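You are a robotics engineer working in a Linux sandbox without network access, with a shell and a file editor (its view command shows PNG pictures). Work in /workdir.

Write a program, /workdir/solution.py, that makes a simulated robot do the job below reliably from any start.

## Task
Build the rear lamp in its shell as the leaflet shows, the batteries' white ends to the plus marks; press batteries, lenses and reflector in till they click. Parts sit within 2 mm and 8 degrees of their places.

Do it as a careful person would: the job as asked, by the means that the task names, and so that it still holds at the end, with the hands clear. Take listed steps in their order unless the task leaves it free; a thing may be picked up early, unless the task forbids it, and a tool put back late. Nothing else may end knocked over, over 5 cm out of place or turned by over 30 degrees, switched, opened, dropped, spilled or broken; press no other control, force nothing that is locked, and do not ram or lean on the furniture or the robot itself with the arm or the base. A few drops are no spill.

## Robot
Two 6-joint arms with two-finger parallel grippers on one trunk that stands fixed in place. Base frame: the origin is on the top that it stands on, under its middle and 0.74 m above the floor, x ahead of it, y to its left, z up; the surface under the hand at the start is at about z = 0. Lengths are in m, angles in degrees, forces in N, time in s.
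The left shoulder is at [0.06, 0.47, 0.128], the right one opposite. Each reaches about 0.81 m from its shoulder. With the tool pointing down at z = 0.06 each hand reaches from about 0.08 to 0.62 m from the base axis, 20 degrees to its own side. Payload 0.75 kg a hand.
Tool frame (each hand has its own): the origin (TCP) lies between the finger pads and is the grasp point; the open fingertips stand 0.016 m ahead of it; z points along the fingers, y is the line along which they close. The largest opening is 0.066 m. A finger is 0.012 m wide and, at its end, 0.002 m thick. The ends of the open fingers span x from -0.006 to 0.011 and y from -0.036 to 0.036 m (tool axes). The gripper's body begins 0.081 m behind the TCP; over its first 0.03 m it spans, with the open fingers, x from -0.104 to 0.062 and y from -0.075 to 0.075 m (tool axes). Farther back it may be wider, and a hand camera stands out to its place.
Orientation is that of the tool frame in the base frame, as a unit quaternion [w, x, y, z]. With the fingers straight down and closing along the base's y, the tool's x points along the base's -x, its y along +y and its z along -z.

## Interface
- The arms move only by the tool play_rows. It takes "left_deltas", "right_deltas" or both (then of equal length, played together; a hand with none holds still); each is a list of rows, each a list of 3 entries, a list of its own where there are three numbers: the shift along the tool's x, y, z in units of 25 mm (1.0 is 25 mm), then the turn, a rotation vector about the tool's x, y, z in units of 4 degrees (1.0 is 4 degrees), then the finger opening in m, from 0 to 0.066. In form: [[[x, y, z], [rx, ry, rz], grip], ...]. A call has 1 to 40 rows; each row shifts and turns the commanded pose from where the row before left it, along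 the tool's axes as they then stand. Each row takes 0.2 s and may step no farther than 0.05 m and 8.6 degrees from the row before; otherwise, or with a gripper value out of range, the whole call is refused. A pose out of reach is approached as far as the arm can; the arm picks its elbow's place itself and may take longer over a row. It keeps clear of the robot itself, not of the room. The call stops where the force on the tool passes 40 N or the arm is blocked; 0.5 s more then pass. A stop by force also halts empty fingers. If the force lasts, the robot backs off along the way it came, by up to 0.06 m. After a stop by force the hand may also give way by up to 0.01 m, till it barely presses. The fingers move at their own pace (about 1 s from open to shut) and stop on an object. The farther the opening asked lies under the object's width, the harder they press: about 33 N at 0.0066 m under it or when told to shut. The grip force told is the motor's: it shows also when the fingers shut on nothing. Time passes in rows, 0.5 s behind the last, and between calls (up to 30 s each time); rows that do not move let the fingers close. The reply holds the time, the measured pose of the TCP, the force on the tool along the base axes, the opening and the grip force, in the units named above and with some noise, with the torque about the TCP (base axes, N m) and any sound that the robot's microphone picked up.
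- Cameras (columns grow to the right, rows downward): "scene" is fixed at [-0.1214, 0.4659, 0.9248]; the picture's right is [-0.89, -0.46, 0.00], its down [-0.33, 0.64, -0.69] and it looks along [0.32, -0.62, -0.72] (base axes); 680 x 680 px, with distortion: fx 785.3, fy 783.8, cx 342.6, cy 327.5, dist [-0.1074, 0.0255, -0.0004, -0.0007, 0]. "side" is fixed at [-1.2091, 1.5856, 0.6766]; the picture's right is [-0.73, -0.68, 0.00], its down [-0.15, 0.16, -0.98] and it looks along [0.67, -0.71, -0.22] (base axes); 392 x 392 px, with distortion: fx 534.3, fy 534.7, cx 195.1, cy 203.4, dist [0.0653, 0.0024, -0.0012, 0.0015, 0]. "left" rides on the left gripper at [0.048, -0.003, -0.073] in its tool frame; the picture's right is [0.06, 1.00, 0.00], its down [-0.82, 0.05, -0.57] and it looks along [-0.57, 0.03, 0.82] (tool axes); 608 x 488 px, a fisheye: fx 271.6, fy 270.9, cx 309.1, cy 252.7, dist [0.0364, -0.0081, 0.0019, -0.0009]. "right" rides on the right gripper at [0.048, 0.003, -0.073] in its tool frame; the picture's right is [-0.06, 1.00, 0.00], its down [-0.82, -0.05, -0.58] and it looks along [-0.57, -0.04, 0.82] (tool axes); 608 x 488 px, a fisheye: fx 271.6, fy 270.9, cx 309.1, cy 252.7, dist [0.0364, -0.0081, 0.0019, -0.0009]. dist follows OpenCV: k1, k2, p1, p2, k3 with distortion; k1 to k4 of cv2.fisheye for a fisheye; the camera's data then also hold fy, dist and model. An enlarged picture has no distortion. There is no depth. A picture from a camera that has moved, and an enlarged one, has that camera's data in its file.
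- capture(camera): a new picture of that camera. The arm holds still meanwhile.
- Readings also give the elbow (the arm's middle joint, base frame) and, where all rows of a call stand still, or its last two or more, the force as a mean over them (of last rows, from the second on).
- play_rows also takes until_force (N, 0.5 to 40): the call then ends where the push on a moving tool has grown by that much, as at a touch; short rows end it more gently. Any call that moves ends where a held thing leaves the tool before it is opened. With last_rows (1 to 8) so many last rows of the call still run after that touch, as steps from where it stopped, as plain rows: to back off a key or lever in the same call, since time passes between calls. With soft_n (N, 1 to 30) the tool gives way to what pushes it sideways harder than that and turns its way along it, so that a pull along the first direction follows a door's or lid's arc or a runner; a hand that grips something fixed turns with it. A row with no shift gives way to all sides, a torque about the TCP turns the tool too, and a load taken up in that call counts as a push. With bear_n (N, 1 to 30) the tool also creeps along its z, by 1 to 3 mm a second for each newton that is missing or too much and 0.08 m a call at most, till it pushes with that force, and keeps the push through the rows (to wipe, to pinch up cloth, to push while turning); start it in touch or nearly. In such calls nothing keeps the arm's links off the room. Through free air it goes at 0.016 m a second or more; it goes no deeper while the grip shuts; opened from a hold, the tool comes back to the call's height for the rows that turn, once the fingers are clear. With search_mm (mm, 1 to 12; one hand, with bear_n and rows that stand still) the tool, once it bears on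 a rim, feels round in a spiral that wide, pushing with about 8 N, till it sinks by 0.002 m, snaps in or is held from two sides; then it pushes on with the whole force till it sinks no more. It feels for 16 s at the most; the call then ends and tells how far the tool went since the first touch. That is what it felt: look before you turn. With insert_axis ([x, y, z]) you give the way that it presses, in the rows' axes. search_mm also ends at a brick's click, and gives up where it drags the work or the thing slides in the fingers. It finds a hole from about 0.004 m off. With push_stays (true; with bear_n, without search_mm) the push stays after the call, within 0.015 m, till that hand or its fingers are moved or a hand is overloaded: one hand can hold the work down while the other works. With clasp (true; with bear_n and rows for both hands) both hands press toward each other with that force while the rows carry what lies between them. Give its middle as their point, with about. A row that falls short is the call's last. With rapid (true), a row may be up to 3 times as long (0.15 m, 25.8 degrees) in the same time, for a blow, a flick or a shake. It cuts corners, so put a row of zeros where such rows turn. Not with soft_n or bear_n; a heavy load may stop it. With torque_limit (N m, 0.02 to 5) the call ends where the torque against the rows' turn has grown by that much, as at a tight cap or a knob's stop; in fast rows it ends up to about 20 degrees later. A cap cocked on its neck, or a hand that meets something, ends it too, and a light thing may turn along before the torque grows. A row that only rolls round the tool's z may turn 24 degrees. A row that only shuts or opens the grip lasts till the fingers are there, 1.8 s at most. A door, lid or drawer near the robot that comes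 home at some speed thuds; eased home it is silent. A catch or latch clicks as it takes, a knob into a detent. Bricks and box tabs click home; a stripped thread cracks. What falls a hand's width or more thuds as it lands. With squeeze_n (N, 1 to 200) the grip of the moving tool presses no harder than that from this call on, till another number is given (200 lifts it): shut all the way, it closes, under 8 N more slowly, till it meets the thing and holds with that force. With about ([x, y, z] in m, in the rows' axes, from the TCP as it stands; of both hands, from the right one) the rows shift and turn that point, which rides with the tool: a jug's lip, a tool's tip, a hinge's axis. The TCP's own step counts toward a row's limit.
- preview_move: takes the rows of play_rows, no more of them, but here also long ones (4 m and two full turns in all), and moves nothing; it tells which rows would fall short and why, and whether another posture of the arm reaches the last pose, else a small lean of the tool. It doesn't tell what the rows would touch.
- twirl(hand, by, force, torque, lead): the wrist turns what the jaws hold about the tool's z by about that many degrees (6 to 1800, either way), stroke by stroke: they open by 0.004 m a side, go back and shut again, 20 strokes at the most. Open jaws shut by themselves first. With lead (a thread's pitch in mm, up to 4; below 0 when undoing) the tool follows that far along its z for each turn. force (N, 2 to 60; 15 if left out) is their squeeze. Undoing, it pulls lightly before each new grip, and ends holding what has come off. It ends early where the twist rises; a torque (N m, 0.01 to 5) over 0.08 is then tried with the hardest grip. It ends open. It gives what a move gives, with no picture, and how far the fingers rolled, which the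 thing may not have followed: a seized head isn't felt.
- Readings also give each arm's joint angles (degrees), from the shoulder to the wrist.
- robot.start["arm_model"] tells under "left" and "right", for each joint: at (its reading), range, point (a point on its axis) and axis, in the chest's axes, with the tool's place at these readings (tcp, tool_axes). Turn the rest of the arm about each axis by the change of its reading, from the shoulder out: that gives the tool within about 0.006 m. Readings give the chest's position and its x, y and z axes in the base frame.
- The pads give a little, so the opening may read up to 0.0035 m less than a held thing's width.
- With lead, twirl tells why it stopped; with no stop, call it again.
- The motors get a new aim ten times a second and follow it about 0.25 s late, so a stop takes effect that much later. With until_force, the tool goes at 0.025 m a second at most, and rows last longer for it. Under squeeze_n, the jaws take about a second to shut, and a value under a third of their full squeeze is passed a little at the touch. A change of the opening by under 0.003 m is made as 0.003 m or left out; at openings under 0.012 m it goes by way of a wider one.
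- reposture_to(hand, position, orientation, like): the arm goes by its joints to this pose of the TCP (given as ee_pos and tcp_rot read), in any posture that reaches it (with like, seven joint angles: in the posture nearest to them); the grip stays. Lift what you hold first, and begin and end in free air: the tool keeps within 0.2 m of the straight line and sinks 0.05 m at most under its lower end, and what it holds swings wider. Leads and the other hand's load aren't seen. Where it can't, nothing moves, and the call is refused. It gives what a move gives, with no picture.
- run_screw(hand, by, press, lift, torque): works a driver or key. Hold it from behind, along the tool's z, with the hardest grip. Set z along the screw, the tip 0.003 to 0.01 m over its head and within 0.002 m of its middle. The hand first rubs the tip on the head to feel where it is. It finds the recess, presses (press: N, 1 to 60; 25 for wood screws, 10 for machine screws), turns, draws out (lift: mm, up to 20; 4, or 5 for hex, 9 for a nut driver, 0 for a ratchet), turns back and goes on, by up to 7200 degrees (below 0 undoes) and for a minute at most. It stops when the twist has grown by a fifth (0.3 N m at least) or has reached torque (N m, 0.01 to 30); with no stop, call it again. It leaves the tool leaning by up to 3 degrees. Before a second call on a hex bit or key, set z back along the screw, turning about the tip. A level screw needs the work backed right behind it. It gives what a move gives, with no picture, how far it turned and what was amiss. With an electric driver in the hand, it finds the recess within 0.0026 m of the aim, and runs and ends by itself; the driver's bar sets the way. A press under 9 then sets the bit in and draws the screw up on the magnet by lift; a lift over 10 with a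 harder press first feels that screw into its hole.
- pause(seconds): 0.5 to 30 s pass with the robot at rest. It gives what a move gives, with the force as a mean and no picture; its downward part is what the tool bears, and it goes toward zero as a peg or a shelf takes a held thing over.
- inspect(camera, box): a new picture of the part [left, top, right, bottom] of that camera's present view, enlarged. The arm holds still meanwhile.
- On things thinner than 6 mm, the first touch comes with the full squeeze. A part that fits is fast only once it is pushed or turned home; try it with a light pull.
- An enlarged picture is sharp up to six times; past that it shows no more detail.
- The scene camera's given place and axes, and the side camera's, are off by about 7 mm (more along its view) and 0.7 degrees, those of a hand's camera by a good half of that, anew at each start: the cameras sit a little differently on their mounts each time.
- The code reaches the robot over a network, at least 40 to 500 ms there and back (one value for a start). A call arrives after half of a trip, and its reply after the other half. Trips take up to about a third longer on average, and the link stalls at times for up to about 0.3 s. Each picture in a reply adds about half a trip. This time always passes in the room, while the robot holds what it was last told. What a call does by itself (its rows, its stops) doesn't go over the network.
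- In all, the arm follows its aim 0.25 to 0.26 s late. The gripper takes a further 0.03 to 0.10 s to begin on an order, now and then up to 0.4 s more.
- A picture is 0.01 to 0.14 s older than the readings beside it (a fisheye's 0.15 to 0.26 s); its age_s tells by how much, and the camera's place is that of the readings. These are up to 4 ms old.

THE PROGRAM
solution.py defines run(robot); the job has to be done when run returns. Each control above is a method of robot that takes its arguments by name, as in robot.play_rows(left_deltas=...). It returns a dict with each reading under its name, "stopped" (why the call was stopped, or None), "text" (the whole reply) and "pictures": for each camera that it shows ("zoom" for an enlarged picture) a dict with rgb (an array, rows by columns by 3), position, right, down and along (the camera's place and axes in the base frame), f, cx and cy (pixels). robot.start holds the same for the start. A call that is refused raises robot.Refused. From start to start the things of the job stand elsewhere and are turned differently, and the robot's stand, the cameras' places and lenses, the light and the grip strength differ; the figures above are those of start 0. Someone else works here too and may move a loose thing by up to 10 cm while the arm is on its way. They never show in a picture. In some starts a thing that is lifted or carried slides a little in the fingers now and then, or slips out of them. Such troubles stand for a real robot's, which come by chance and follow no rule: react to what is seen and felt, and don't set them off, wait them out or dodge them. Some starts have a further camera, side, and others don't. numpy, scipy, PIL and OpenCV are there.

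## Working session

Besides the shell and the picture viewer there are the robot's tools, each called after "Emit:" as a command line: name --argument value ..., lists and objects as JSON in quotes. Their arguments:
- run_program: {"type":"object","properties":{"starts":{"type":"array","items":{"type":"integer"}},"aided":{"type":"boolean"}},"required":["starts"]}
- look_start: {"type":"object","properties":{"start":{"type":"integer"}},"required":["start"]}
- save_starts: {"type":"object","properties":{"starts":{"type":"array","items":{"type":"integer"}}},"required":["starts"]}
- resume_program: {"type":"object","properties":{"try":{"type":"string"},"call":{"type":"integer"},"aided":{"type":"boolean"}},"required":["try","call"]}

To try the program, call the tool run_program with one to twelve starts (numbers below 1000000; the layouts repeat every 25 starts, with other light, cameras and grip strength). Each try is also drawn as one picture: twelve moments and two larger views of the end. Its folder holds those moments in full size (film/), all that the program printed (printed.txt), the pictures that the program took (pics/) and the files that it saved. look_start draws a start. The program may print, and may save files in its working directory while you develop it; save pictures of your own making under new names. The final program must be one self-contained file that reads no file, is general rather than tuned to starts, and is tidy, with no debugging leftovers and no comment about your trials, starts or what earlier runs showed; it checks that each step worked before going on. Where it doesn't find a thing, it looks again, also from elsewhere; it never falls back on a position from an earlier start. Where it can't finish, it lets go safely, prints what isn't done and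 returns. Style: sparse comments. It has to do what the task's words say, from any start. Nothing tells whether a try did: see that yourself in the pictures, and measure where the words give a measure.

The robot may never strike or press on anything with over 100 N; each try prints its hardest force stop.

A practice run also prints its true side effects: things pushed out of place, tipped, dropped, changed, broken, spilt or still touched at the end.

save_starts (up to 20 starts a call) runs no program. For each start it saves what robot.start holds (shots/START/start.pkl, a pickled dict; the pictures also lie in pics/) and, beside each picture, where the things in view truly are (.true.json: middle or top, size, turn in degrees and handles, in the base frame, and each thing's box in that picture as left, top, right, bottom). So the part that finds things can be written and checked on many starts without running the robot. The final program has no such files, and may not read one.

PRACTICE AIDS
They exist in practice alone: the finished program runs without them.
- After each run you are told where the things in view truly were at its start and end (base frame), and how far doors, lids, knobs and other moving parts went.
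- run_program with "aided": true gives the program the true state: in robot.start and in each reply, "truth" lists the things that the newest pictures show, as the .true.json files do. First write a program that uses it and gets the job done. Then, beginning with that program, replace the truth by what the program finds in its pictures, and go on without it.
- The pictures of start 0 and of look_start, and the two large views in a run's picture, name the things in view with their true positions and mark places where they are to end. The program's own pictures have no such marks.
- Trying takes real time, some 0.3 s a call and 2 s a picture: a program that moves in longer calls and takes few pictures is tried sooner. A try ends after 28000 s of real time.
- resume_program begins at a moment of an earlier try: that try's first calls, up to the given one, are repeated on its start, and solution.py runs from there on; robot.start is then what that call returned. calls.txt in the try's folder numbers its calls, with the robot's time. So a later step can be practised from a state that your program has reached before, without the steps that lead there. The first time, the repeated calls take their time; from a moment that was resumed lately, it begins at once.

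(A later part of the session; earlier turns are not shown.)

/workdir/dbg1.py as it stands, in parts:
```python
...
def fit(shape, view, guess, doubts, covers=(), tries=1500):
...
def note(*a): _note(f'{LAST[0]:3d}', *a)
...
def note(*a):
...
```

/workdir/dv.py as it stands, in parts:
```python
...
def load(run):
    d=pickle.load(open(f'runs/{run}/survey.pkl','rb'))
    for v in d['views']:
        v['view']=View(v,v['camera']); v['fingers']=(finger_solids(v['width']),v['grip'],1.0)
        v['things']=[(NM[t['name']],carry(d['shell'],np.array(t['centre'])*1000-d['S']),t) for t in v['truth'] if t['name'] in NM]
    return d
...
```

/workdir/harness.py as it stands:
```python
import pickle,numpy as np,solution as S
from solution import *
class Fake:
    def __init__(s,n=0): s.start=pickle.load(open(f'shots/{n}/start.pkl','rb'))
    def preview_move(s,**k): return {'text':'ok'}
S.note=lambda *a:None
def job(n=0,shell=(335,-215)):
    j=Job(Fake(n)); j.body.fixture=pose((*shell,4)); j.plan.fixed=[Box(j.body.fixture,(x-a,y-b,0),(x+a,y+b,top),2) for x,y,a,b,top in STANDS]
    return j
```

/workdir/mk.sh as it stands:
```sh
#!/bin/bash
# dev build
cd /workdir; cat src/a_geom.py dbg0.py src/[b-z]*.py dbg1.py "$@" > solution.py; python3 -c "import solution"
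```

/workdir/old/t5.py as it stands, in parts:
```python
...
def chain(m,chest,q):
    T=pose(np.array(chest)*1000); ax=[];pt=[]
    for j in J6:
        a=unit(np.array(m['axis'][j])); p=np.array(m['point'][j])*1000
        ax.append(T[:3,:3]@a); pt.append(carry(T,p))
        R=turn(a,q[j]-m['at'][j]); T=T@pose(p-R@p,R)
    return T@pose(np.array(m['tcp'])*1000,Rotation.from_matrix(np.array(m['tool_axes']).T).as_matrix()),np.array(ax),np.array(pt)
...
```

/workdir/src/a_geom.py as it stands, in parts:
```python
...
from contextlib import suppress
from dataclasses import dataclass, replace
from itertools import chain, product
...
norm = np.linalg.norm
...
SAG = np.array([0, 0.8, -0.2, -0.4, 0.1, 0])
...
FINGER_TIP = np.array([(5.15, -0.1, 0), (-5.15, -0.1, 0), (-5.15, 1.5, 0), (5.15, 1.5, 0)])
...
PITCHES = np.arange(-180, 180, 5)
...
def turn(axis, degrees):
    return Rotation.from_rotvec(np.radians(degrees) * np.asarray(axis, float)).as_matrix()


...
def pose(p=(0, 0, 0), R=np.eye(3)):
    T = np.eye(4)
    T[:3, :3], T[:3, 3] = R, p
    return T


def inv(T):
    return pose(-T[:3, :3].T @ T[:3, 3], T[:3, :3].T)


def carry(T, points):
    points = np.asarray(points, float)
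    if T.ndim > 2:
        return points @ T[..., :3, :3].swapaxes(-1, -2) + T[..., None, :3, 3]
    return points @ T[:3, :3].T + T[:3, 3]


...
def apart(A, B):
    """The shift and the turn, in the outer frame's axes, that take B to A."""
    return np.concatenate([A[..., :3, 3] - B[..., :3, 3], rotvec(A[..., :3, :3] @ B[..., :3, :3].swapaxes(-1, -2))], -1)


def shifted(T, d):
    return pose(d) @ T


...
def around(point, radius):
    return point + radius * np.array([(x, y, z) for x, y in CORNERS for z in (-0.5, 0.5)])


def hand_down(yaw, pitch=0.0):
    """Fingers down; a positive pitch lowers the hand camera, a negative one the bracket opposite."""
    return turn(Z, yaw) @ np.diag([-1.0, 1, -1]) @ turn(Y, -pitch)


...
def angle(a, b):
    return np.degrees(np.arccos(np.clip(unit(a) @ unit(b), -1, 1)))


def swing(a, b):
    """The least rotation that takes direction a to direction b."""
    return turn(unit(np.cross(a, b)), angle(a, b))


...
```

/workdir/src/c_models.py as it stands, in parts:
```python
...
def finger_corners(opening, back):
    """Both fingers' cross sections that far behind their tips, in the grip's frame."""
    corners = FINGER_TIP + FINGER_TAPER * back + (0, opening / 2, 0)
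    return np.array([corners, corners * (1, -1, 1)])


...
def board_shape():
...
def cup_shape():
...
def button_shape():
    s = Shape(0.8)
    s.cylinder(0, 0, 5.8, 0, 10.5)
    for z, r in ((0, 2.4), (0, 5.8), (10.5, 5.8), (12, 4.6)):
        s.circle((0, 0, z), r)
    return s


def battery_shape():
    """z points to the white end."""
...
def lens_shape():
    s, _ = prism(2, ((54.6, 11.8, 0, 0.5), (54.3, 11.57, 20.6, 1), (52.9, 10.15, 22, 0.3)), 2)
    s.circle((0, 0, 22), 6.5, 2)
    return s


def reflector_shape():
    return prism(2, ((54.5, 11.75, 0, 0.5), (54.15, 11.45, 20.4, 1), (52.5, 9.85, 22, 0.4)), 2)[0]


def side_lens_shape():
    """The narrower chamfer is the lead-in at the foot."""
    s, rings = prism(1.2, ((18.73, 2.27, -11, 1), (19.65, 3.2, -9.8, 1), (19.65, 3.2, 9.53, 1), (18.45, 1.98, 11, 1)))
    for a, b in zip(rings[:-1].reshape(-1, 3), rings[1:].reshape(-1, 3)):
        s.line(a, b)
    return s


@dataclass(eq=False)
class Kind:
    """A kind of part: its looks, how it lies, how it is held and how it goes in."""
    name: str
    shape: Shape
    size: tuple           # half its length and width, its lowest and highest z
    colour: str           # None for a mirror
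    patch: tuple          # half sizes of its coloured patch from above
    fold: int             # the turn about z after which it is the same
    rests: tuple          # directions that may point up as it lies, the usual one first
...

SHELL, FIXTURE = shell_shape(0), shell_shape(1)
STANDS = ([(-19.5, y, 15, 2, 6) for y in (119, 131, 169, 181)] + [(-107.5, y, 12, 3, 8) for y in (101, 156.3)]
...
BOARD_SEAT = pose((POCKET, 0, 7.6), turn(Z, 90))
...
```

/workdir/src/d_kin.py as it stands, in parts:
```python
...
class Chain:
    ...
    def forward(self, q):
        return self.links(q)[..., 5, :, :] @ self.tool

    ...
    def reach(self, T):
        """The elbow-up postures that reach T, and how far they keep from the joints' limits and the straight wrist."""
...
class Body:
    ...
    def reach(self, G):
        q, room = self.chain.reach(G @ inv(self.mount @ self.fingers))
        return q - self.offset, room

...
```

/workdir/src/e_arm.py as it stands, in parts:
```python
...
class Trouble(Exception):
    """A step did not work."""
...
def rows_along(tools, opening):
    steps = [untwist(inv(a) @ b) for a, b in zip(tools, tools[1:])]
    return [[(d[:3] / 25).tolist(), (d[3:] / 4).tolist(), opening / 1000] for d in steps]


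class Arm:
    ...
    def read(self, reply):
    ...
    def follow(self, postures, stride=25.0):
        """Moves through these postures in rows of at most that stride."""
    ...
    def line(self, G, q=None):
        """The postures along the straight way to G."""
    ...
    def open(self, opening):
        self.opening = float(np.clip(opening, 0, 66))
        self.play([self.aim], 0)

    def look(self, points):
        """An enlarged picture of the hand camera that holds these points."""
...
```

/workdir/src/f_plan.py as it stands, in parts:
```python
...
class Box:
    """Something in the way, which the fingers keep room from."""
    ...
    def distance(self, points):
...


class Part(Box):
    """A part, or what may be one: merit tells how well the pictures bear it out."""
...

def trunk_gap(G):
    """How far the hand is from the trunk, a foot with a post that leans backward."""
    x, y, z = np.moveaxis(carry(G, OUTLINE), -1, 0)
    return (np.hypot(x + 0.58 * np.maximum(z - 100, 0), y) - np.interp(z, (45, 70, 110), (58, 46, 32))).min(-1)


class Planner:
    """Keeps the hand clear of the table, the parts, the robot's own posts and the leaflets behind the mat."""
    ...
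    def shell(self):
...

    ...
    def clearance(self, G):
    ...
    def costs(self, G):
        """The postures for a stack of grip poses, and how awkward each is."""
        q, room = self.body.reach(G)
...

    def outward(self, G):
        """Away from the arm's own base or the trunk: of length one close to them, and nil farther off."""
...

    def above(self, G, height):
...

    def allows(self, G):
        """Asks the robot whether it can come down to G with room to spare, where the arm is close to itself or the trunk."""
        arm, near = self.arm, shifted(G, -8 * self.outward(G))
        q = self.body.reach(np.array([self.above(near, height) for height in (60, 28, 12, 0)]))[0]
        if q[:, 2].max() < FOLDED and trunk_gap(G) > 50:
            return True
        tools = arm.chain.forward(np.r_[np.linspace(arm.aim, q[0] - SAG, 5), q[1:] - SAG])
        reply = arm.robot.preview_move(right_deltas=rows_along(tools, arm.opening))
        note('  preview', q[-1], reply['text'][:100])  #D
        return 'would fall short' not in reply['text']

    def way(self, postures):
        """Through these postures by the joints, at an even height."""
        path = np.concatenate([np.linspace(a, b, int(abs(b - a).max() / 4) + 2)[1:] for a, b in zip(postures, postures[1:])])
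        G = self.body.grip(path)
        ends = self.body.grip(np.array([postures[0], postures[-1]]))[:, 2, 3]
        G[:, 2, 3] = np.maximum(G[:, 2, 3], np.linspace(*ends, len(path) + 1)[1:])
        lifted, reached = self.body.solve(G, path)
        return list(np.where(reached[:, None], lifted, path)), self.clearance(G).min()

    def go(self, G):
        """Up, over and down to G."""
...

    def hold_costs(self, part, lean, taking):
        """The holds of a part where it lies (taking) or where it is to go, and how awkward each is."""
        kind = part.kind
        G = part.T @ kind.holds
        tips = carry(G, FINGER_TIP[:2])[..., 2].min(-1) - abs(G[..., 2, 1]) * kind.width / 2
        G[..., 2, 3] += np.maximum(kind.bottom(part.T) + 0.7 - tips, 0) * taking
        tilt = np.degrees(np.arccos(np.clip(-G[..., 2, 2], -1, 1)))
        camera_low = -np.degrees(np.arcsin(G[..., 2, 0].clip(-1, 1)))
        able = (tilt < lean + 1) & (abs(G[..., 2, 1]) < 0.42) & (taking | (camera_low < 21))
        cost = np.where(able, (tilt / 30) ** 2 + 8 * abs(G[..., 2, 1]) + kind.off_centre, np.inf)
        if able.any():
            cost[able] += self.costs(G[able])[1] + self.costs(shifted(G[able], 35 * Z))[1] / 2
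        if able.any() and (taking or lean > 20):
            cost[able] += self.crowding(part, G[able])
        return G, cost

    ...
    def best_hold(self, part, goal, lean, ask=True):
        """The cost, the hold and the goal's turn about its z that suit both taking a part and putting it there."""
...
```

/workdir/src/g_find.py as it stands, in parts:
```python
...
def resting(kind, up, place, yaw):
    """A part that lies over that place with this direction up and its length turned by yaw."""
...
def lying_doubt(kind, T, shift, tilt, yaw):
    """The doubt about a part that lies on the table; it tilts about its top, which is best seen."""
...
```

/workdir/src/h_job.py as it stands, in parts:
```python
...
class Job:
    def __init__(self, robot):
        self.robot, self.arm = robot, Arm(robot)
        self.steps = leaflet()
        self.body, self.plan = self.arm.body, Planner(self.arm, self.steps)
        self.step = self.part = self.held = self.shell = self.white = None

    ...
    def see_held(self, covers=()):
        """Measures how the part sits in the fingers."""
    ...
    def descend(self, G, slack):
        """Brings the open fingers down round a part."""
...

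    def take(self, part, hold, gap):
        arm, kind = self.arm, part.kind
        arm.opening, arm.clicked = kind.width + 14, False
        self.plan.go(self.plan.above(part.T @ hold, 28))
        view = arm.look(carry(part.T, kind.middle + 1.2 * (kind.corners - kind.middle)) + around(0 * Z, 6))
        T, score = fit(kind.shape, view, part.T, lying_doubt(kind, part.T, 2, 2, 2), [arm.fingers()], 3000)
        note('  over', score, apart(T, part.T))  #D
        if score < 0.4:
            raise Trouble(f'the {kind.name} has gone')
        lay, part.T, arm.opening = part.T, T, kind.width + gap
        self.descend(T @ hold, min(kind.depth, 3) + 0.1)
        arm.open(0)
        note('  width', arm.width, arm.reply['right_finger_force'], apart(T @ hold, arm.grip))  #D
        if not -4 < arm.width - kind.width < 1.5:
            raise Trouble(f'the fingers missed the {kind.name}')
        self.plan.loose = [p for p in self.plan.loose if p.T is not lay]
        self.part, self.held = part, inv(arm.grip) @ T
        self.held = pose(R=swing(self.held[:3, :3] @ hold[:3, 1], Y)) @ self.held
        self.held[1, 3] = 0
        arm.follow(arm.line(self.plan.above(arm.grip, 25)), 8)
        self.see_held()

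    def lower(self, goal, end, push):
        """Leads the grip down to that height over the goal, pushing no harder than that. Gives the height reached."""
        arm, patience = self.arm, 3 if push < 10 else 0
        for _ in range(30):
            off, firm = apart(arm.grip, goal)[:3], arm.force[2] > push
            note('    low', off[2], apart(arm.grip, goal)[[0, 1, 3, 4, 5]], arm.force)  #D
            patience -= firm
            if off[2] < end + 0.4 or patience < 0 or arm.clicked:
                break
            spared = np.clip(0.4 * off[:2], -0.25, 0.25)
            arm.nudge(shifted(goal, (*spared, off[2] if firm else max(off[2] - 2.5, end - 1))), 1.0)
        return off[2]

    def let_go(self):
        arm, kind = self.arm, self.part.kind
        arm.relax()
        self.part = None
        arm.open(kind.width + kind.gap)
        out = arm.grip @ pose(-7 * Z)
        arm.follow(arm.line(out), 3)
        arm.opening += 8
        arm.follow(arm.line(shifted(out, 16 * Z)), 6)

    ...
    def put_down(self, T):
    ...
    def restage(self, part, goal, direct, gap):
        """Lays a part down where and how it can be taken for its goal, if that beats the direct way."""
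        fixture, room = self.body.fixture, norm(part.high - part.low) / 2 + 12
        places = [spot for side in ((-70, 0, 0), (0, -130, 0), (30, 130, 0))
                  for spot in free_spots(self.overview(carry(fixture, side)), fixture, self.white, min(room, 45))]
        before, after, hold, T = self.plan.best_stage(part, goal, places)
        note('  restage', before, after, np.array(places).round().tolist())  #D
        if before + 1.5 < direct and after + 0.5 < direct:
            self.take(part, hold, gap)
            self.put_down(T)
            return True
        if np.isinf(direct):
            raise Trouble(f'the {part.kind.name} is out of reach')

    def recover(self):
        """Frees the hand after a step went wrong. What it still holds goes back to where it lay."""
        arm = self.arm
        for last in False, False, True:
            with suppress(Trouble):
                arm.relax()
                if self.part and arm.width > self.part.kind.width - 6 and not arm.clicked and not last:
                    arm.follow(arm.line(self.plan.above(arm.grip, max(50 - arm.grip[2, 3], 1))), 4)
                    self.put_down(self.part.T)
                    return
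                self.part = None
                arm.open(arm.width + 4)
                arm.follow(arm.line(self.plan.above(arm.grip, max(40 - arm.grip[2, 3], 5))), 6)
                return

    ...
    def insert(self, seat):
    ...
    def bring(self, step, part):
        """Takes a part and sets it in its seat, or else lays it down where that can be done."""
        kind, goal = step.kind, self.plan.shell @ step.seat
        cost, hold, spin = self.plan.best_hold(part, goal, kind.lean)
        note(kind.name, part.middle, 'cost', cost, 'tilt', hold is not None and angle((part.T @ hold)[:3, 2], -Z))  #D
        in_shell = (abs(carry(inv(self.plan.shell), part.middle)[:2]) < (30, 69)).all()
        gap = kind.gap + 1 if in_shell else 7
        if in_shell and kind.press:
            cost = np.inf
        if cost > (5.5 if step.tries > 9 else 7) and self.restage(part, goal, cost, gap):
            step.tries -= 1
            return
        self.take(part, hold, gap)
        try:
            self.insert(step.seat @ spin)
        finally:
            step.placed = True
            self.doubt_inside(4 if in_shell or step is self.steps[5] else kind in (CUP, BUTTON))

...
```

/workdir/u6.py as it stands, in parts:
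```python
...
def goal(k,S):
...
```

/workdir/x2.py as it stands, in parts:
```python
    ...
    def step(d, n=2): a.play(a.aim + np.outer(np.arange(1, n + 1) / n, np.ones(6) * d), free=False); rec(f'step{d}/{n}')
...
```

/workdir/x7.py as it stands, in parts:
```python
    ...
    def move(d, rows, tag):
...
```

```bash
cd /workdir && python3 - <<'E'
def sub(f, a, b, n=1):
    s=open(f).read(); assert s.count(a)>=1, a
    if n: assert s.count(a)==n, (a, s.count(a))
    open(f,'w').write(s.replace(a,b))
A,M,P,J='src/a_geom.py','src/c_models.py','src/f_plan.py','src/h_job.py'
sub(A,"dataclass, replace","dataclass")
s=open(M).read()
a=s.index("@dataclass(eq=False)\nclass Kind"); b=s.index("SHELL, FIXTURE = ")
s=s[:a]+'''class Grasp:
    """A way to hold a part of that width there: the fingers close along an aim's y, and their tips go that deep past it.
    The hand may pitch freely, and take any of the spins about the part's z."""

    def __init__(self, width, spins, aims, depth, costs=0):
        self.width, self.spins, self.depth = width, np.array(spins), depth
        holds = np.array([aim @ pose(R=hand_down(0, pitch)) @ pose(depth * Z) for aim in aims for pitch in PITCHES])
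        self.holds = np.array([pose(R=turn(Z, spin)) @ holds for spin in spins])
        self.costs = np.repeat(costs + np.zeros(len(aims)), len(PITCHES))


@dataclass(eq=False)
class Kind:
    """A kind of part: its looks, how it lies, how it is held and how it goes in."""
    name: str
    shape: Shape
    size: tuple           # half its length and width, its lowest and highest z
    colour: str           # None for a mirror
    patch: tuple          # half sizes of its coloured patch from above
    fold: int             # the turn about z after which it is the same
    rests: tuple          # directions that may point up as it lies, the usual one first
    grasps: tuple         # the first is for fitting it, others only for taking it to a better place
    lean: float           # how far the hand may lean when it puts the part in
    entry: float          # how far above its seat it begins to engage
    hover: float = 21     # how far above its seat it is clear of all the other parts
    release: float = 0    # how far above its seat it is let go; below zero the fingers push it home
    press: tuple = None   # for a part that clicks: finger opening and turn to press on its top
    gap: float = 4.5      # how far the fingers can open in the shell

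    def __post_init__(self):
        x, y, low, high = self.size
        self.low, self.high = np.array([-x, -y, low]), np.array([x, y, high])
        self.middle, self.round, self.long = (self.low + self.high) / 2, self.fold < 90, x > 40
        self.corners = np.array(list(product(*zip(self.low, self.high))))
        self.level = 0.8 * np.ptp(self.corners @ self.rests[0])

    def bottom(self, T):
        if self.round:
            return carry(T, [self.low[2] * Z, self.high[2] * Z])[:, 2].min() - self.high[0] * norm(T[:2, 2])
        return carry(T, self.corners)[:, 2].min()


def at(*heights):
    return [pose(height * Z) for height in heights]


ANY = range(0, 360, 15)
END_ON = [pose(R=turn(X, 90)), pose(R=turn(X, -90))]
OFF_CENTRE = Grasp(23.6, (0, 180), [pose((x, 0, 16)) for x in (-20, 20, -40, 40)], 5, (0.7, 0.7, 1.2, 1.2))

BOARD = Kind('circuit board', board_shape(), (49, 8.5, 0, 9), 'green', (49, 8), 360, (Z,),
             (Grasp(11.8, (0, 90, 180, 270), at(6), 2),), lean=20, entry=7)
CUP = Kind('mirror cup', cup_shape(), (7.8, 7.8, 0, 10), None, (7, 7), 15, (Z, X, -Z),
           (Grasp(15.6, ANY, at(6.8), 3),), lean=50, entry=7.5)
BUTTON = Kind('button', button_shape(), (5.8, 5.8, 0, 12), 'yellow', (5, 5), 15, (Z, X, -Z),
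              (Grasp(11.6, ANY, at(7.5), 3),), lean=50, entry=4.5)
BATTERY = Kind('battery', battery_shape(), (5.2, 5.2, -22, 22), 'green', (16, 5), 15, (X,),
               (Grasp(10.3, ANY, at(0, -8, 8), 2.5, (0, 1.3, 1.3)), Grasp(44.3, ANY, END_ON, 2.5, 1)),
               lean=20, entry=8, release=-2, press=(16, 0))
LENS = Kind('lamp lens', lens_shape(), (54.5, 11.8, 0, 22), 'red', (54, 12), 180, (Z,),
            (Grasp(23.6, (0, 180), at(17), 5), OFF_CENTRE), lean=20, entry=8, hover=31, release=-2, press=(50, 0))
REFLECTOR = Kind('reflector', reflector_shape(), (54.5, 11.8, 0, 22), 'red', (54, 12), 180, (Z,),
                 (Grasp(23.6, (0, 180), at(18.5), 3), OFF_CENTRE), lean=20, entry=9, hover=31, release=3, press=(50, 0), gap=2.4)
SIDE = Kind('side lens', side_lens_shape(), (19.6, 3.2, -11, 11), 'orange', (19, 11), 180, (Y, Z, -Z),
            (Grasp(39.3, (90, 270), at(4.3), 2.5), Grasp(22, (0, 180), END_ON, 2.5, 0.7)),
            lean=50, entry=8.5, hover=31, release=1.5, press=(14, 90))
KINDS = LENS, REFLECTOR, BOARD, SIDE, BATTERY, BUTTON, CUP
'''+s[b:]
open(M,'w').write(s)

s=open(P).read()
a=s.index("    def hold_costs")
s=s[:a]+'''    def hold_costs(self, part, grasp, lean, taking):
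        """The holds of a part where it lies (taking) or where it is to go, and how awkward each is."""
        G = part.T @ grasp.holds
        tips = carry(G, FINGER_TIP[:2])[..., 2].min(-1) - abs(G[..., 2, 1]) * grasp.width / 2
        G[..., 2, 3] += np.maximum(part.kind.bottom(part.T) + 0.7 - tips, 0) * taking
        tilt = np.degrees(np.arccos(np.clip(-G[..., 2, 2], -1, 1)))
        camera_low = -np.degrees(np.arcsin(G[..., 2, 0].clip(-1, 1)))
        able = (tilt < lean + 1) & (abs(G[..., 2, 1]) < 0.42) & (taking | (camera_low < 21))
        cost = np.where(able, (tilt / 30) ** 2 + 8 * abs(G[..., 2, 1]) + grasp.costs, np.inf)
        if able.any():
            cost[able] += self.costs(G[able])[1] + self.costs(shifted(G[able], 35 * Z))[1] / 2
        if able.any() and (taking or lean > 20):
            cost[able] += self.crowding(part, grasp, G[able])
        return G, cost

    def crowding(self, part, grasp, G):
        """How much the things around a part are in the fingers' way."""
        corners = np.concatenate([finger_corners(grasp.width + gap, back) for gap, back in ((1, 0), (6, 0), (6, 7), (6, 14), (6, 22))])
        fingers = carry(G, np.r_[corners, (corners + np.roll(corners, 1, 1)) / 2].reshape(-1, 3))
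        others = self.fixed + self.likely + [p for p in self.fitted if p.kind is not BOARD]
        if part.kind is CUP and self.steps[0].placed:
            others.append(Box(self.shell @ BOARD_SEAT, (-5.9, -5.9, 0), (5.9, 5.9, 11.6), 6))
        return sum(6 * np.clip(1 - other.distance(fingers).min(-1) / other.room, 0, 2) ** 2
                   for other in others if other is not part and other.distance(part.middle) < 40 + part.high.max())

    def best_move(self, part, goal, grasp, lean, ask=True):
        """The hold that best suits both taking a part and putting it at the goal."""
        G, take = self.hold_costs(part, grasp, 52, True)
        put = self.hold_costs(Part(part.kind, goal), grasp, lean, False)[1]
        turns = grasp.spins[None] - grasp.spins[:, None]
        cost = np.where((turns % part.kind.fold == 0)[..., None], take[:, None] + put[None], np.inf)
        if part.kind is BOARD:
            cost[1::2] += 0.5
        for _ in range(80):
            a, b, k = np.unravel_index(cost.argmin(), cost.shape)
            if not ask or np.isinf(cost.min()) or self.allows(G[a, k]):
                return Move(cost.min(), grasp, inv(part.T) @ G[a, k], goal @ pose(R=turn(Z, turns[a, b])))
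            cost[a, :, k] = np.inf
        return Move()

    def best_stage(self, part, goal, spots):
        """The move that lays a part down so that it can be taken for its goal, and the cost of the move after it."""
        kind, stages, best = part.kind, [], (Move(), np.inf)
        for spot, up in product(spots, kind.rests[:2 if kind.round else 1]):
            for yaw in range(0, 360, 360 if kind.round and up[2] else 20):
                T = resting(kind, up, spot, yaw)
                stages.append((self.best_move(Part(kind, T), goal, kind.grasps[0], kind.lean, False).cost, T))
        for grasp, (after, T) in product(kind.grasps, sorted(stages, key=lambda stage: stage[0])):
            for ask in False, True:
                least = best[0].cost + best[1] - after - 0.1
                if least <= 2 * grasp.costs.min() or (move := self.best_move(part, T, grasp, 50, ask)).cost >= least:
                    break
            else:
                best = move, after
        return best
'''
open(P,'w').write(s)
sub(P,'''def trunk_gap''','''@dataclass
class Move:
    cost: float = np.inf
    grasp: Grasp = None
    hold: np.ndarray = None  # the grip in the part's frame
    end: np.ndarray = None   # where the part goes


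def trunk_gap''')
sub(J,"self.step = self.part = self.held","self.step = self.part = self.grasp = self.held")
s=open(J).read()
a=s.index("    def take("); b=s.index("    def lower(")
s=s[:a]+'''    def take(self, part, move, gap):
        arm, kind, hold, width = self.arm, part.kind, move.hold, move.grasp.width
        arm.opening, arm.clicked = width + 14, False
        self.plan.go(self.plan.above(part.T @ hold, 28))
        view = arm.look(carry(part.T, kind.middle + 1.2 * (kind.corners - kind.middle)) + around(0 * Z, 6))
        T, score = fit(kind.shape, view, part.T, lying_doubt(kind, part.T, 2, 2, 2), [arm.fingers()], 3000)
        note('  over', score, apart(T, part.T))  #D
        if score < 0.4:
            raise Trouble(f'the {kind.name} has gone')
        part.T, arm.opening = T, width + gap
        self.descend(T @ hold, min(move.grasp.depth, 3) + 0.1)
        arm.open(0)
        note('  width', arm.width, arm.reply['right_finger_force'], apart(T @ hold, arm.grip))  #D
        if not -4 < arm.width - width < 1.5:
            raise Trouble(f'the fingers missed the {kind.name}')
        self.plan.loose = [p for p in self.plan.loose if p is not part]
        self.part, self.grasp, self.held = part, move.grasp, inv(arm.grip) @ T
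        self.held = pose(R=swing(self.held[:3, :3] @ hold[:3, 1], Y)) @ self.held
        self.held[1, 3] = 0
        arm.follow(arm.line(self.plan.above(arm.grip, 25)), 8)
        self.see_held()

'''+s[b:]
open(J,'w').write(s)
sub(J,"arm.open(kind.width + kind.gap)","arm.open(self.grasp.width + kind.gap)")
sub(J,"arm.width > self.part.kind.width - 6","arm.width > self.grasp.width - 6")
sub(J,"""        before, after, hold, T = self.plan.best_stage(part, goal, places)
        note('  restage', before, after, np.array(places).round().tolist())  #D
        if before + 1.5 < direct and after + 0.5 < direct:
            self.take(part, hold, gap)
            self.put_down(T)
""","""        move, after = self.plan.best_stage(part, goal, places)
        note('  restage', move.cost, after, np.array(places).round().tolist())  #D
        if move.cost + 1.5 < direct and after + 0.5 < direct:
            self.take(part, move, gap)
            self.put_down(move.end)
""")
sub(J,"""        cost, hold, spin = self.plan.best_hold(part, goal, kind.lean)
        note(kind.name, part.middle, 'cost', cost, 'tilt', hold is not None and angle((part.T @ hold)[:3, 2], -Z))  #D
""","""        move = self.plan.best_move(part, goal, kind.grasps[0], kind.lean)
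        note(kind.name, part.middle, 'cost', move.cost, 'tilt', move.hold is not None and angle((part.T @ move.hold)[:3, 2], -Z))  #D
""")
sub(J,"""        if in_shell and kind.press:
            cost = np.inf
""","""        cost = np.inf if in_shell and kind.press else move.cost
""")
sub(J,"""        self.take(part, hold, gap)
        try:
            self.insert(step.seat @ spin)
""","""        self.take(part, move, gap)
        try:
            self.insert(inv(self.plan.shell) @ move.end)
""")
E
grep -n "kind\.width\|kind\.hold\|kind\.spins\|best_hold" src/*.py; ./mk.sh; cat > u42.py <<'E'
from harness import *
import time
j=job(14,(336,-215))
for xy,yaws in (((515,-8),(-12,168,78)),((34,-75),(-121,59,-66,24))):
 for yaw in yaws:
  p=Part(SIDE,resting(SIDE,Y,np.array([*xy,0.]),yaw)); t=time.time()
  m,after=j.plan.best_stage(p,j.plan.shell@j.steps[8].seat,np.array([[250.0, -227.0, 5.0], [409.0, -355.0, 5.0], [412.0, -75.0, 5.0]]))
  print(xy,p.T[:3,2].round(2),m.cost,after,m.grasp and (m.grasp.width,(p.T@m.hold)[:3,2].round(2),j.plan.clearance(p.T@m.hold)),time.time()-t)
out=pickle.load(open('runs/030_start8/post.pkl','rb'))
gaps=[]
for direction,pitch,yaw,rs,G,q,text in out:
    m=re.search(r'fall short: row ([\d, ]+) \((row \d+: [^;]*)',text)
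    if not m: continue
    rows=[int(x) for x in m.group(1).split(',')]; k=rows[-1]
    while k-1 in rows: k-=1
    k=max(k-6,0); gaps.append((round(float(trunk_gap(G[k]))),direction,pitch,yaw,int(rs[k])))
print(np.percentile([g[0] for g in gaps],[0,10,25,50,75,90,100]),sorted(gaps)[-25:])
E
python3 u42.py
```

```text
(515, -8) [-0.21 -0.98  0.  ] 4.80432249488269 4.504616708625066 (22, array([ 0.56, -0.12, -0.82]), np.float64(28.653844960394977)) 4.5238237380981445
(515, -8) [0.21 0.98 0.  ] 4.785041245124389 4.508737951998093 (22, array([ 0.56, -0.12, -0.82]), np.float64(28.653844960481152)) 4.623237133026123
(515, -8) [ 0.98 -0.21  0.  ] 3.5225176760079977 4.504616708625067 (39.3, array([ 0.56, -0.12, -0.82]), np.float64(24.868413745721078)) 3.0798890590667725
(34, -75) [-0.86  0.52  0.  ] 2.210731529098516 4.504616708625066 (39.3, array([-0.22,  0.13, -0.97]), np.float64(7.570305805358856)) 1.523500680923462
(34, -75) [ 0.86 -0.52  0.  ] 1.1930306620053925 4.504616708625066 (39.3, array([-0.22,  0.13, -0.97]), np.float64(15.447675129422713)) 1.015345573425293
(34, -75) [-0.91 -0.41  0.  ] 2.153265988538082 4.504616708625067 (22, array([-0.11,  0.24, -0.97]), np.float64(19.684292610015014)) 2.2244486808776855
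(34, -75) [ 0.41 -0.91  0.  ] 0.5845650073998416 4.504616708625066 (39.3, array([-0.11,  0.24, -0.97]), np.float64(23.83118704022965)) 1.0095643997192383
[-35. -20. -11.  -4.   3.   9.  73.] [(5, -60, 0, 90, 85), (5, -10, -25, -90, 100), (5, -10, 25, 90, 100), (6, -100, 0, 150, 115), (6, -100, 45, 150, 90), (7, -60, 45, 30, 105), (8, -100, -25, -150, 85), (8, -100, -25, -30, 95), (8, -10, 25, -120, 95), (9, -100, -25, -180, 105), (9, -100, 25, 0, 105), (9, -60, -25, -120, 90), (9, -60, 0, 60, 110), (9, -60, 25, -180, 90), (9, -10, 0, -60, 95), (12, -100, 25, 150, 100), (12, -100, 45, 0, 100), (12, -10, 0, -150, 90), (13, -100, 0, -150, 100), (13, -100, 25, 30, 90), (13, -10, 0, 120, 100), (14, -60, 25, 60, 95), (21, -100, 0, 30, 110), (62, -100, -25, 120, 200), (73, -100, -25, 150, 200)]/workdir/solution.py:989: RuntimeWarning: invalid value encountered in scalar subtract
  least = best[0].cost + best[1] - after - 0.1
```

```bash
cd /workdir && python3 - <<'E'
def sub(f, a, b, n=1):
    s=open(f).read(); assert s.count(a)>=1, a
    if n: assert s.count(a)==n, (a, s.count(a))
    open(f,'w').write(s.replace(a,b))
P='src/f_plan.py'
s=open(P).read()
a=s.index("    def allows"); b=s.index("    def way(")
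s=s[:a]+'''    def allows(self, G):
        """Asks the robot whether it can come down to G, with room to spare from its own body."""
        arm, near = self.arm, shifted(G, -8 * self.outward(G))
        q = self.body.reach(np.array([self.above(near, height) for height in (60, 28, 12, 0)]))[0]
        tools = arm.chain.forward(np.r_[np.linspace(arm.aim, q[0] - SAG, 5), q[1:] - SAG])
        text = arm.robot.preview_move(right_deltas=rows_along(tools, arm.opening))['text']
        note('  preview', q[-1], text[:100])  #D
        return not re.search(r'fall short: row [\\d, ]*[4-7]', text)

'''+s[b:]
open(P,'w').write(s)
sub(P,"""            for ask in False, True:
                least = best[0].cost + best[1] - after - 0.1
                if least <= 2 * grasp.costs.min() or (move := self.best_move(part, T, grasp, 50, ask)).cost >= least:
                    break
            else:
                best = move, after
""","""            for ask in False, True:
                if after + 2 * grasp.costs.min() >= least or (move := self.best_move(part, T, grasp, 50, ask)).cost + after >= least:
                    break
            else:
                best, least = (move, after), move.cost + after - 0.1
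""")
sub(P,"kind, stages, best = part.kind, [], (Move(), np.inf)","kind, stages, best, least = part.kind, [], (Move(), np.inf), np.inf")
E
./mk.sh; cat > u43.py <<'E'
from harness import *
from multiprocessing import Pool
j=job(14,(333,-212))
xs=np.arange(540,0,-30); ys=np.arange(150,-590,-30)
def cell(a):
    ki,x,y=a; kind=KINDS[ki]
    if np.hypot(x,y)<80 or np.hypot(x-60,y+470)<115: return ' '
    if abs(x-333)<50 and abs(y+212)<90: return 'S'
    yaws=range(0,360 if kind is BOARD else 180,30) if kind not in (CUP,BUTTON) else [0]
    bad=0
    for yaw in yaws:
        p=Part(kind,resting(kind,kind.rests[0],np.array([x,y,0.]),yaw))
        bad+=not any(np.isfinite(j.plan.hold_costs(p,g,52,True)[1].min()) for g in kind.grasps)
    return '.' if not bad else '#' if bad==len(yaws) else str(int(np.ceil(9*bad/len(yaws))))
with Pool(8) as P:
    maps={}
    for ki in (0,2,3,4,6):
        r=P.map(cell,[(ki,x,y) for x in xs for y in ys]); maps[ki]=np.array(r).reshape(len(xs),-1)
print('y from',ys[0],'to',ys[-1],[KINDS[k].name for k in maps])
for i,x in enumerate(xs): print('%4d '%x+' | '.join(''.join(m[i]) for m in maps.values()))
E
nproc; time OMP_NUM_THREADS=1 python3 u43.py
```

```text
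2
y from 150 to -570 ['lamp lens', 'circuit board', 'side lens', 'battery', 'mirror cup']
 540 #886666555555555555555555 | ##66336333333333333333333 | ##88556555555555566666666 | ##65333222222222222222222 | ##.......................
 510 6665555333222222222222222 | #666333.................. | #866333.................. | 85332.................... | #........................
 480 6665553322222222222222222 | 633...................... | 633...................... | 53....................... | .........................
 450 653332................... | 333...................... | 533...................... | 2........................ | .........................
 420 55322.................... | ......................... | ......................... | ......................... | .........................
 390 55222.................... | ......................... | ......................... | ......................... | .........................
 360 5222......SSSSSS......... | ..........SSSSSS......... | ..........SSSSSS......... | ..........SSSSSS......... | ..........SSSSSS.........
 330 322.......SSSSSS......... | ..........SSSSSS......... | ..........SSSSSS......... | ..........SSSSSS......... | ..........SSSSSS.........
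 300 322.......SSSSSS......... | ..........SSSSSS......... | ..........SSSSSS......... | ..........SSSSSS......... | ..........SSSSSS.........
 270 32....................... | ......................... | ......................... | ......................... | .........................
 240 32....................... | ......................... | ......................... | ......................... | .........................
 210 3........................ | ......................... | ......................... | ......................... | .........................
 180 2........................ | ......................... | ......................... | ......................... | .........................
 150 2..................     . | ...................     . | ...................     . | ...................     . | ...................     .
 120 2.................      . | ..................      . | ..................      . | ..................      . | ..................      .
  90 2................         | .................         | .................         | .................         | .................        
  60 2...   ..........         | ....   ..........         | ....   ..........         | ....   ..........         | ....   ..........        
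  30 2..     .........         | ...     .........         | ...     .........         | ...     .........         | ...     .........        
real	3m52.799s
user	7m29.538s
sys	0m1.695s
```

```bash
cd /workdir && cat > x11.py <<'E'

_bm = Planner.best_move
FORCE = [False]
def best_move(self, part, goal, grasp, lean, ask=True):
    if FORCE[0] and grasp is part.kind.grasps[0] and any(p is part for p in self.loose):
        return Move()
    return _bm(self, part, goal, grasp, lean, ask)
Planner.best_move = best_move
_bring = Job.bring
_forced = set()
def bring(self, step, part):
    FORCE[0] = len(step.kind.grasps) > 1 and step not in _forced
    _forced.add(step)
    try: _bring(self, step, part)
    finally: FORCE[0] = False
Job.bring = bring
E
./mk.sh x11.py
```

```text
(no output)
```

Emit:
run_program --starts '[14,8,1,6]' --aided true

```text
start 14: the program ran to its end; ended at 1873 s after 893 calls; force stops 0; side effects: none; picture: runs/031_start14/film.png
truly, at the start (base frame, m): circuit board middle [0.103, -0.235, 0.006], turned 113.0 degrees; mirror cup middle [0.291, 0.001, 0.007], turned -57.0 degrees; mirror cup middle [0.265, -0.042, 0.009], turned -126.0 degrees; lamp button middle [0.249, -0.187, 0.01], turned -27.0 degrees; battery middle [0.346, -0.347, 0.009], turned -98.0 degrees; side lens middle [0.428, -0.255, 0.007], turned 33.0 degrees; battery middle [0.313, -0.341, 0.009], turned -84.0 degrees; side lens middle [0.508, -0.003, 0.003], turned 78.0 degrees; lamp lens middle [0.423, -0.118, 0.015], turned -91.0 degrees; reflector middle [0.296, -0.085, 0.015], turned -180.0 degrees; scrap tray middle [0.295, 0.082, 0.011], turned -90.0 degrees; thumb nut middle [0.277, 0.188, 0.013], turned -90.0 degrees; worn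 jockey wheel middle [0.47, 0.053, 0.003], turned -90.0 degrees; thumb nut middle [0.222, 0.188, 0.013], turned -90.0 degrees; lamp shell middle [0.33, -0.21, 0.012], turned -90.0 degrees; worn jockey wheel middle [0.47, 0.115, 0.003], turned -90.0 degrees
truly, at the end (base frame, m): circuit board middle [0.344, -0.209, 0.018], turned -90.0 degrees; mirror cup middle [0.344, -0.187, 0.019], turned -30.0 degrees; mirror cup middle [0.344, -0.231, 0.019], turned -157.0 degrees; lamp button middle [0.344, -0.209, 0.027], turned -56.0 degrees; battery middle [0.317, -0.185, 0.017], turned -90.0 degrees; side lens middle [0.331, -0.271, 0.018], turned -90.0 degrees; battery middle [0.317, -0.234, 0.016], turned -90.0 degrees; side lens middle [0.331, -0.148, 0.018], turned -90.0 degrees; lamp lens middle [0.344, -0.209, 0.018], turned 90.0 degrees; reflector middle [0.317, -0.209, 0.018], turned -90.0 degrees; lamp shell middle [0.331, -0.209, 0.012], turned -90.0 degrees; new jockey wheel middle [0.238, 0.355, 0.015], turned -90.0 degrees; new jockey wheel middle [0.238, 0.27, 0.015], turned -90.0 degrees; leaflet middle [0.594, -0.269, 0.133], turned -92.0 degrees; thumb nut middle [0.277, 0.188, 0.013], turned -90.0 degrees; scrap tray middle [0.295, 0.082, 0.011], turned -90.0 degrees
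Trying again: the arm stopped: stopped in row 26 (right hand): the held thing left the tool; the commanded pose is now the measured one.
The rear lamp is built.

start 8: the program ran to its end; ended at 1670 s after 785 calls; force stops 0; side effects: none; picture: runs/031_start8/film.png
truly, at the start (base frame, m): circuit board middle [0.106, -0.172, 0.006], turned 168.0 degrees; mirror cup middle [0.229, -0.358, 0.009], turned 55.0 degrees; mirror cup middle [0.396, 0.071, 0.005], turned -45.0 degrees; lamp button middle [0.255, -0.097, 0.01], turned 28.0 degrees; battery middle [0.237, -0.293, 0.009], turned -89.0 degrees; side lens middle [0.25, -0.216, 0.007], turned 19.0 degrees; battery middle [0.278, -0.367, 0.009], turned -90.0 degrees; side lens middle [0.131, -0.05, 0.003], turned -120.0 degrees; lamp lens middle [0.425, -0.38, 0.015], turned 81.0 degrees; reflector middle [0.108, -0.312, 0.011], turned 114.0 degrees; new jockey wheel middle [0.238, 0.355, 0.015], turned -90.0 degrees; lamp shell middle [0.33, -0.21, 0.012], turned -90.0 degrees; cage plate middle [0.44, 0.222, 0.014], turned -90.0 degrees; new jockey wheel middle [0.238, 0.27, 0.015], turned -90.0 degrees; leaflet middle [0.629, 0.25, 0.133], turned -90.0 degrees; folded orange t-shirt middle [0.122, -0.713, 0.052], turned -180.0 degrees
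truly, at the end (base frame, m): circuit board middle [0.344, -0.21, 0.018], turned -90.0 degrees; mirror cup middle [0.345, -0.188, 0.019], turned -109.0 degrees; mirror cup middle [0.345, -0.231, 0.019], turned 2.0 degrees; lamp button middle [0.344, -0.21, 0.027], turned -1.0 degrees; battery middle [0.317, -0.234, 0.016], turned -90.0 degrees; side lens middle [0.33, -0.271, 0.018], turned -90.0 degrees; battery middle [0.317, -0.185, 0.016], turned -90.0 degrees; side lens middle [0.33, -0.148, 0.018], turned 89.0 degrees; lamp lens middle [0.344, -0.21, 0.018], turned 90.0 degrees; reflector middle [0.317, -0.21, 0.018], turned -90.0 degrees; lamp shell middle [0.33, -0.21, 0.012], turned -90.0 degrees; leaflet middle [0.613, -0.219, 0.133], turned -87.0 degrees; new jockey wheel middle [0.238, 0.355, 0.015], turned -90.0 degrees; scrap tray middle [0.295, 0.082, 0.011], turned -90.0 degrees; worn jockey wheel middle [0.47, 0.053, 0.003], turned -90.0 degrees; cage plate middle [0.44, 0.222, 0.014], turned -90.0 degrees
The rear lamp is built.

start 1: the program ran to its end; ended at 1905 s after 927 calls; force stops 0; side effects: none; picture: runs/031_start1/film.png
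truly, at the start (base frame, m): circuit board middle [0.19, -0.066, 0.01], turned -119.0 degrees; mirror cup middle [0.458, -0.4, 0.009], turned 3.0 degrees; mirror cup middle [0.389, -0.328, 0.009], turned 46.0 degrees; lamp button middle [0.367, -0.384, 0.01], turned 140.0 degrees; battery middle [0.334, -0.344, 0.009], turned -82.0 degrees; side lens middle [0.36, 0.001, 0.006], turned 90.0 degrees; battery middle [0.249, -0.269, 0.009], turned -81.0 degrees; side lens middle [0.264, -0.064, 0.007], turned 0.0 degrees; lamp lens middle [0.19, -0.161, 0.015], turned -168.0 degrees; reflector middle [0.301, -0.459, 0.013], turned 100.0 degrees; lamp shell middle [0.33, -0.21, 0.012], turned -90.0 degrees; new jockey wheel middle [0.238, 0.355, 0.015], turned -90.0 degrees; leaflet middle [0.614, -0.245, 0.133], turned -95.0 degrees; cage plate middle [0.44, 0.222, 0.014], turned -90.0 degrees; new jockey wheel middle [0.238, 0.27, 0.015], turned -90.0 degrees; leaflet middle [0.629, 0.25, 0.133], turned -90.0 degrees
truly, at the end (base frame, m): circuit board middle [0.344, -0.21, 0.018], turned -90.0 degrees; mirror cup middle [0.344, -0.232, 0.019], turned 122.0 degrees; mirror cup middle [0.344, -0.188, 0.019], turned -35.0 degrees; lamp button middle [0.344, -0.21, 0.027], turned 79.0 degrees; battery middle [0.317, -0.234, 0.016], turned -90.0 degrees; side lens middle [0.331, -0.148, 0.018], turned 90.0 degrees; battery middle [0.317, -0.185, 0.016], turned -90.0 degrees; side lens middle [0.331, -0.271, 0.018], turned -90.0 degrees; lamp lens middle [0.344, -0.209, 0.018], turned 90.0 degrees; reflector middle [0.317, -0.209, 0.018], turned 90.0 degrees; lamp shell middle [0.331, -0.209, 0.012], turned -90.0 degrees; leaflet middle [0.614, -0.245, 0.133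], turned -95.0 degrees; new jockey wheel middle [0.238, 0.355, 0.015], turned -90.0 degrees; scrap tray middle [0.295, 0.082, 0.011], turned -90.0 degrees; worn jockey wheel middle [0.47, 0.053, 0.003], turned -90.0 degrees; cage plate middle [0.44, 0.222, 0.014], turned -90.0 degrees
Trying again: the mirror cup has gone.
The rear lamp is built.

start 6: the program ran to its end; ended at 1191 s after 706 calls; force stops 0; side effects: none; picture: runs/031_start6/film.png
truly, at the start (base frame, m): circuit board middle [0.205, -0.034, 0.01], turned 38.0 degrees; mirror cup middle [0.391, -0.229, 0.009], turned -144.0 degrees; mirror cup middle [0.122, -0.089, 0.005], turned 42.0 degrees; lamp button middle [0.245, -0.326, 0.01], turned -89.0 degrees; battery middle [0.218, -0.364, 0.014], turned -90.0 degrees; side lens middle [0.259, -0.256, 0.007], turned 61.0 degrees; battery middle [0.315, -0.363, 0.009], turned -113.0 degrees; side lens middle [0.261, -0.187, 0.007], turned 42.0 degrees; lamp lens middle [0.419, -0.131, 0.015], turned -95.0 degrees; reflector middle [0.051, -0.276, 0.011], turned 97.0 degrees; new jockey wheel middle [0.238, 0.355, 0.015], turned -90.0 degrees; lamp shell middle [0.33, -0.21, 0.012], turned -90.0 degrees; cage plate middle [0.44, 0.222, 0.014], turned -90.0 degrees; new jockey wheel middle [0.238, 0.27, 0.015], turned -90.0 degrees; leaflet middle [0.629, 0.25, 0.133], turned -90.0 degrees; folded orange t-shirt middle [0.122, -0.713, 0.052], turned -180.0 degrees
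truly, at the end (base frame, m): circuit board middle [0.344, -0.209, 0.018], turned -90.0 degrees; mirror cup middle [0.345, -0.187, 0.019], turned -9.0 degrees; mirror cup middle [0.345, -0.231, 0.019], turned -48.0 degrees; lamp button middle [0.344, -0.209, 0.027], turned 166.0 degrees; battery middle [0.317, -0.185, 0.016], turned -90.0 degrees; side lens middle [0.33, -0.148, 0.018], turned 90.0 degrees; battery middle [0.317, -0.234, 0.017], turned -90.0 degrees; side lens middle [0.33, -0.271, 0.018], turned -90.0 degrees; lamp lens middle [0.344, -0.21, 0.018], turned -90.0 degrees; reflector middle [0.317, -0.21, 0.018], turned 90.0 degrees; lamp shell middle [0.33, -0.21, 0.012], turned -90.0 degrees; leaflet middle [0.586, -0.268, 0.133], turned -89.0 degrees; new jockey wheel middle [0.238, 0.355, 0.015], turned -90.0 degrees; scrap tray middle [0.295, 0.082, 0.011], turned -90.0 degrees; worn jockey wheel middle [0.47, 0.053, 0.003], turned -90.0 degrees; cage plate middle [0.44, 0.222, 0.014], turned -90.0 degrees
Trying again: something is in the way of the fingers.
The rear lamp is built.
```

```bash
cd /workdir && python3 lg.py 031 | sed 's/ pv!//g; s/ pv//g' | cut -c1-2600
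```

```text
== 031_start1
........ ? |  19 circuit board c0.93 t6. o.78 w10.7.. e0.5. ? |  28 mirror cup c0.09 t5. o.77 w14.4.. e0.1.. ? |  39 mirror cup c0.00 t0. o.01 !! 40 the mirror cup has gone!! x ? ? |  50 mirror cup c0.01 t0. o.76 w13.7.. e0.1.. ? |  61 button c0.00 t0. o.78 w10.4.. e0.1.. ? ? |  73 battery cinf tFa restage 2.25 0.00 o.76 w43.3.... ? ? |  85 battery c0.01 t1. o.52 w9.20.. snap. ? ? |  95 battery cinf tFa restage 2.34 0.00 o.78 w43.3.... ? ? ? | 108 battery c0.05 t0. o.56 w9.20.. snap..... ? | 124 lamp lens cinf tFa restage 1.41 0.00 o.62 w22.6.... ? ? | 136 lamp lens c0.07 t3. o.52 w22.9.. e3.7 snap. ? | 145 reflector cinf tFa restage 2.54 0.00 o.60 w22.9 ? | 149 reflector c0.40 t4. o.61 w22.9.. TIGHT 0.81 [ 0.13 -0.    0.71  0.1.. TIGHT 0.71 [ 0.13 -0.13  2.05  0.4...... !!165 reflector did not seat!! | 165 reflector c5.26 t1. restage 5.26 0.00 o.68 w22.9 ? ? ? | 171 reflector c0.09 t0. o.61 w22.9.. e1.1. snap. ? ? | 182 side lens cinf tFa restage 2.59 5.12 o.73 w20.7 ? ? | 187 side lens c5.35 t46 o.66 w38.1.. e0.6. snap. ? | 199 side lens cinf tFa restage 3.48 4.84 o.76 w20.7 ? ? | 204 side lens c4.99 t45 o.67 w38.1.. e0.6. snap. END 1901.70.
   shell [0.48 0.59 0.76] fitted [0.43 0.61 0.72] held [0.44 0.57 0.72] fingers ['0.92'] low 368
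== 031_start14
........ ? |  19 circuit board c0.46 t10 o.77 w10.9.. e0.7. ? |  28 mirror cup c0.01 t0. o.79 w13.9.. e0.1.. ? |  39 mirror cup c0.41 t9. o.73 w13.6.. e0.0.. ? |  50 button c0.00 t0. o.83 w10.0.. e0.1.. ? |  61 battery cinf tFa restage 2.37 0.01 o.78 w43.3.... ? ? |  73 battery c0.03 t2. o.52 w9.20.. e0.6 snap. ? |  83 battery cinf tFa restage 2.20 0.01 o.74 w43.3.... ? ? ? |  96 battery c0.02 t1. o.63 w9.20.. e2.8 snap..... ? | 113 lamp lens cinf tFa restage 1.51 0.01 o.65 w23.0.... ? | 124 lamp lens c0.02 t0. o.64 w23.0.. e0.6. snap. ? | 134 reflector cinf tFa restage 1.50 0.01 o.72 w23.0 x ? x ? x ? ? ? ? ? ? ? ? | 177 reflector c0.05 t1. o.72 w23.0.. e1.4. snap. ? | 187 side lens cinf tFa restage 5.32 4.96 o.78 w20.7 <['stopped in row 26 (right hand): the held thing left the tool; the commanded pose is now the measured o> !!189 the arm stopped: stopped in row 26 (right hand): the held thing left the tool; the commanded pose is now the measured one!! ? ? | 191 side lens cinf t88 restage 0.03 4.96 o.77 w38.2 ? ? | 196 side lens c5.01 t44 o.66 w38.2.. e0.5. snap. x ? ? | 213 side lens cinf tFa restage 1.51 4.86 o.80 w20.7 ? ? | 218 side lens c5.01 t45 o.70 w38.2.. e0.5. snap. END 1869.60.
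   shell [0.56 0.65 0.78] fitted [0.64 0.67 0.73] held [0.56 0.63 0.73] fingers ['0.93'] low 272
== 031_start6
........ ? |  19 circuit board c0.15 t0. o.78 w10.7.. e0.3. ? |  28 mirror cup c0.01 t0. o.78 w14.5.. e0.1.. ? |  39 mirror cup c0.01 t0. o.66 w14.5.. e0.1.. ? |  50 button c0.39 t10 o.81 w10.3.. e0.1.. ? ? |  62 battery cinf tFa restage 2.44 0.02 o.74 w43.5.... ? ? |  74 battery c0.03 t1. o.61 w9.00.. e1.5 snap. ? |  84 battery cinf tFa restage 27.37 0.02 o.72 !! 85 something is in the way of the fingers!! ? |  86 battery c3.43 t23 o.64 w9.00.. snap..... ? | 102 lamp lens cinf tFa restage 1.50 0.02 o.61 w22.7.... ? | 113 lamp lens c0.21 t1. o.67 w23.1.. e1.2 snap. ? | 122 reflector cinf tFa restage 2.05 0.02 o.60 w23.1 ? | 126 reflector c0.12 t2. o.67 w23.1.. e1.7. snap. ? | 136 side lens cinf tFa restage 1.62 5.32 o.73 w20.8 ? ? | 141 side lens c5.44 t45 o.67 w38.2.. e0.6. snap. ? | 153 side lens cinf tFa restage 1.58 5.11 o.79 w21.0 ? ? | 158 side lens c5.20 t45 o.69 w38.2.. e0.5. snap. END 1188.40.
   shell [0.58 0.66 0.77] fitted [0.63 0.64 0.73] held [0.51 0.62 0.74] fingers ['0.91'] low 268
== 031_start8
........ ? |  19 circuit board c0.14 t1. o.79 w10.8.. e0.1. ? |  28 mirror cup c0.64 t15 o.84 w14.1.. e0.3.. ? |  39 mirror cup c1.10 t15 o.81 w14.4.. e0.1.. ? |  50 button c0.00 t0. o.82 w10.5.. e0.1.. ? ? |  62 battery cinf tFa restage 2.30 0.01 o.64 w43.3.... ? ? |  74 battery c0.01 t1. o.53 w9.10.. e0.1 snap. ? |  84 battery cinf tFa restage 7.81 0.01 o.70 w43.4.... ? ? |  96 battery c0.01 t1. o.65 w9.10.. snap..... ? | 112 lamp lens cinf tFa restage 1.41 0.01 o.66 w22.7.... ? | 123 lamp lens c0.08 t0. o.68 w23.0.. e0.4 snap. ? | 132 reflector cinf tFa restage 2.99 0.01 o.63 w23.0 ? | 136 reflector c0.20 t1. o.75 w23.0.. e1.4. snap. ? | 146 side lens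 cinf tFa restage 1.47 5.13 o.74 w20.9 ? ? | 151 side lens c5.12 t44 o.67 w38.2.. TIGHT 0.75 [-0.96 -0.24  0.28 -0.9.. e0.4. snap. ? ? | 169 side lens cinf tFa restage 1.51 5.08 o.81 w20.9 ? ? | 174 side lens c5.13 t45 o.71 w38.2.. e0.5. snap. END 1666.10.
   shell [0.57 0.68 0.77] fitted [0.57 0.67 0.72] held [0.49 0.62 0.72] fingers ['0.93'] low 304
```

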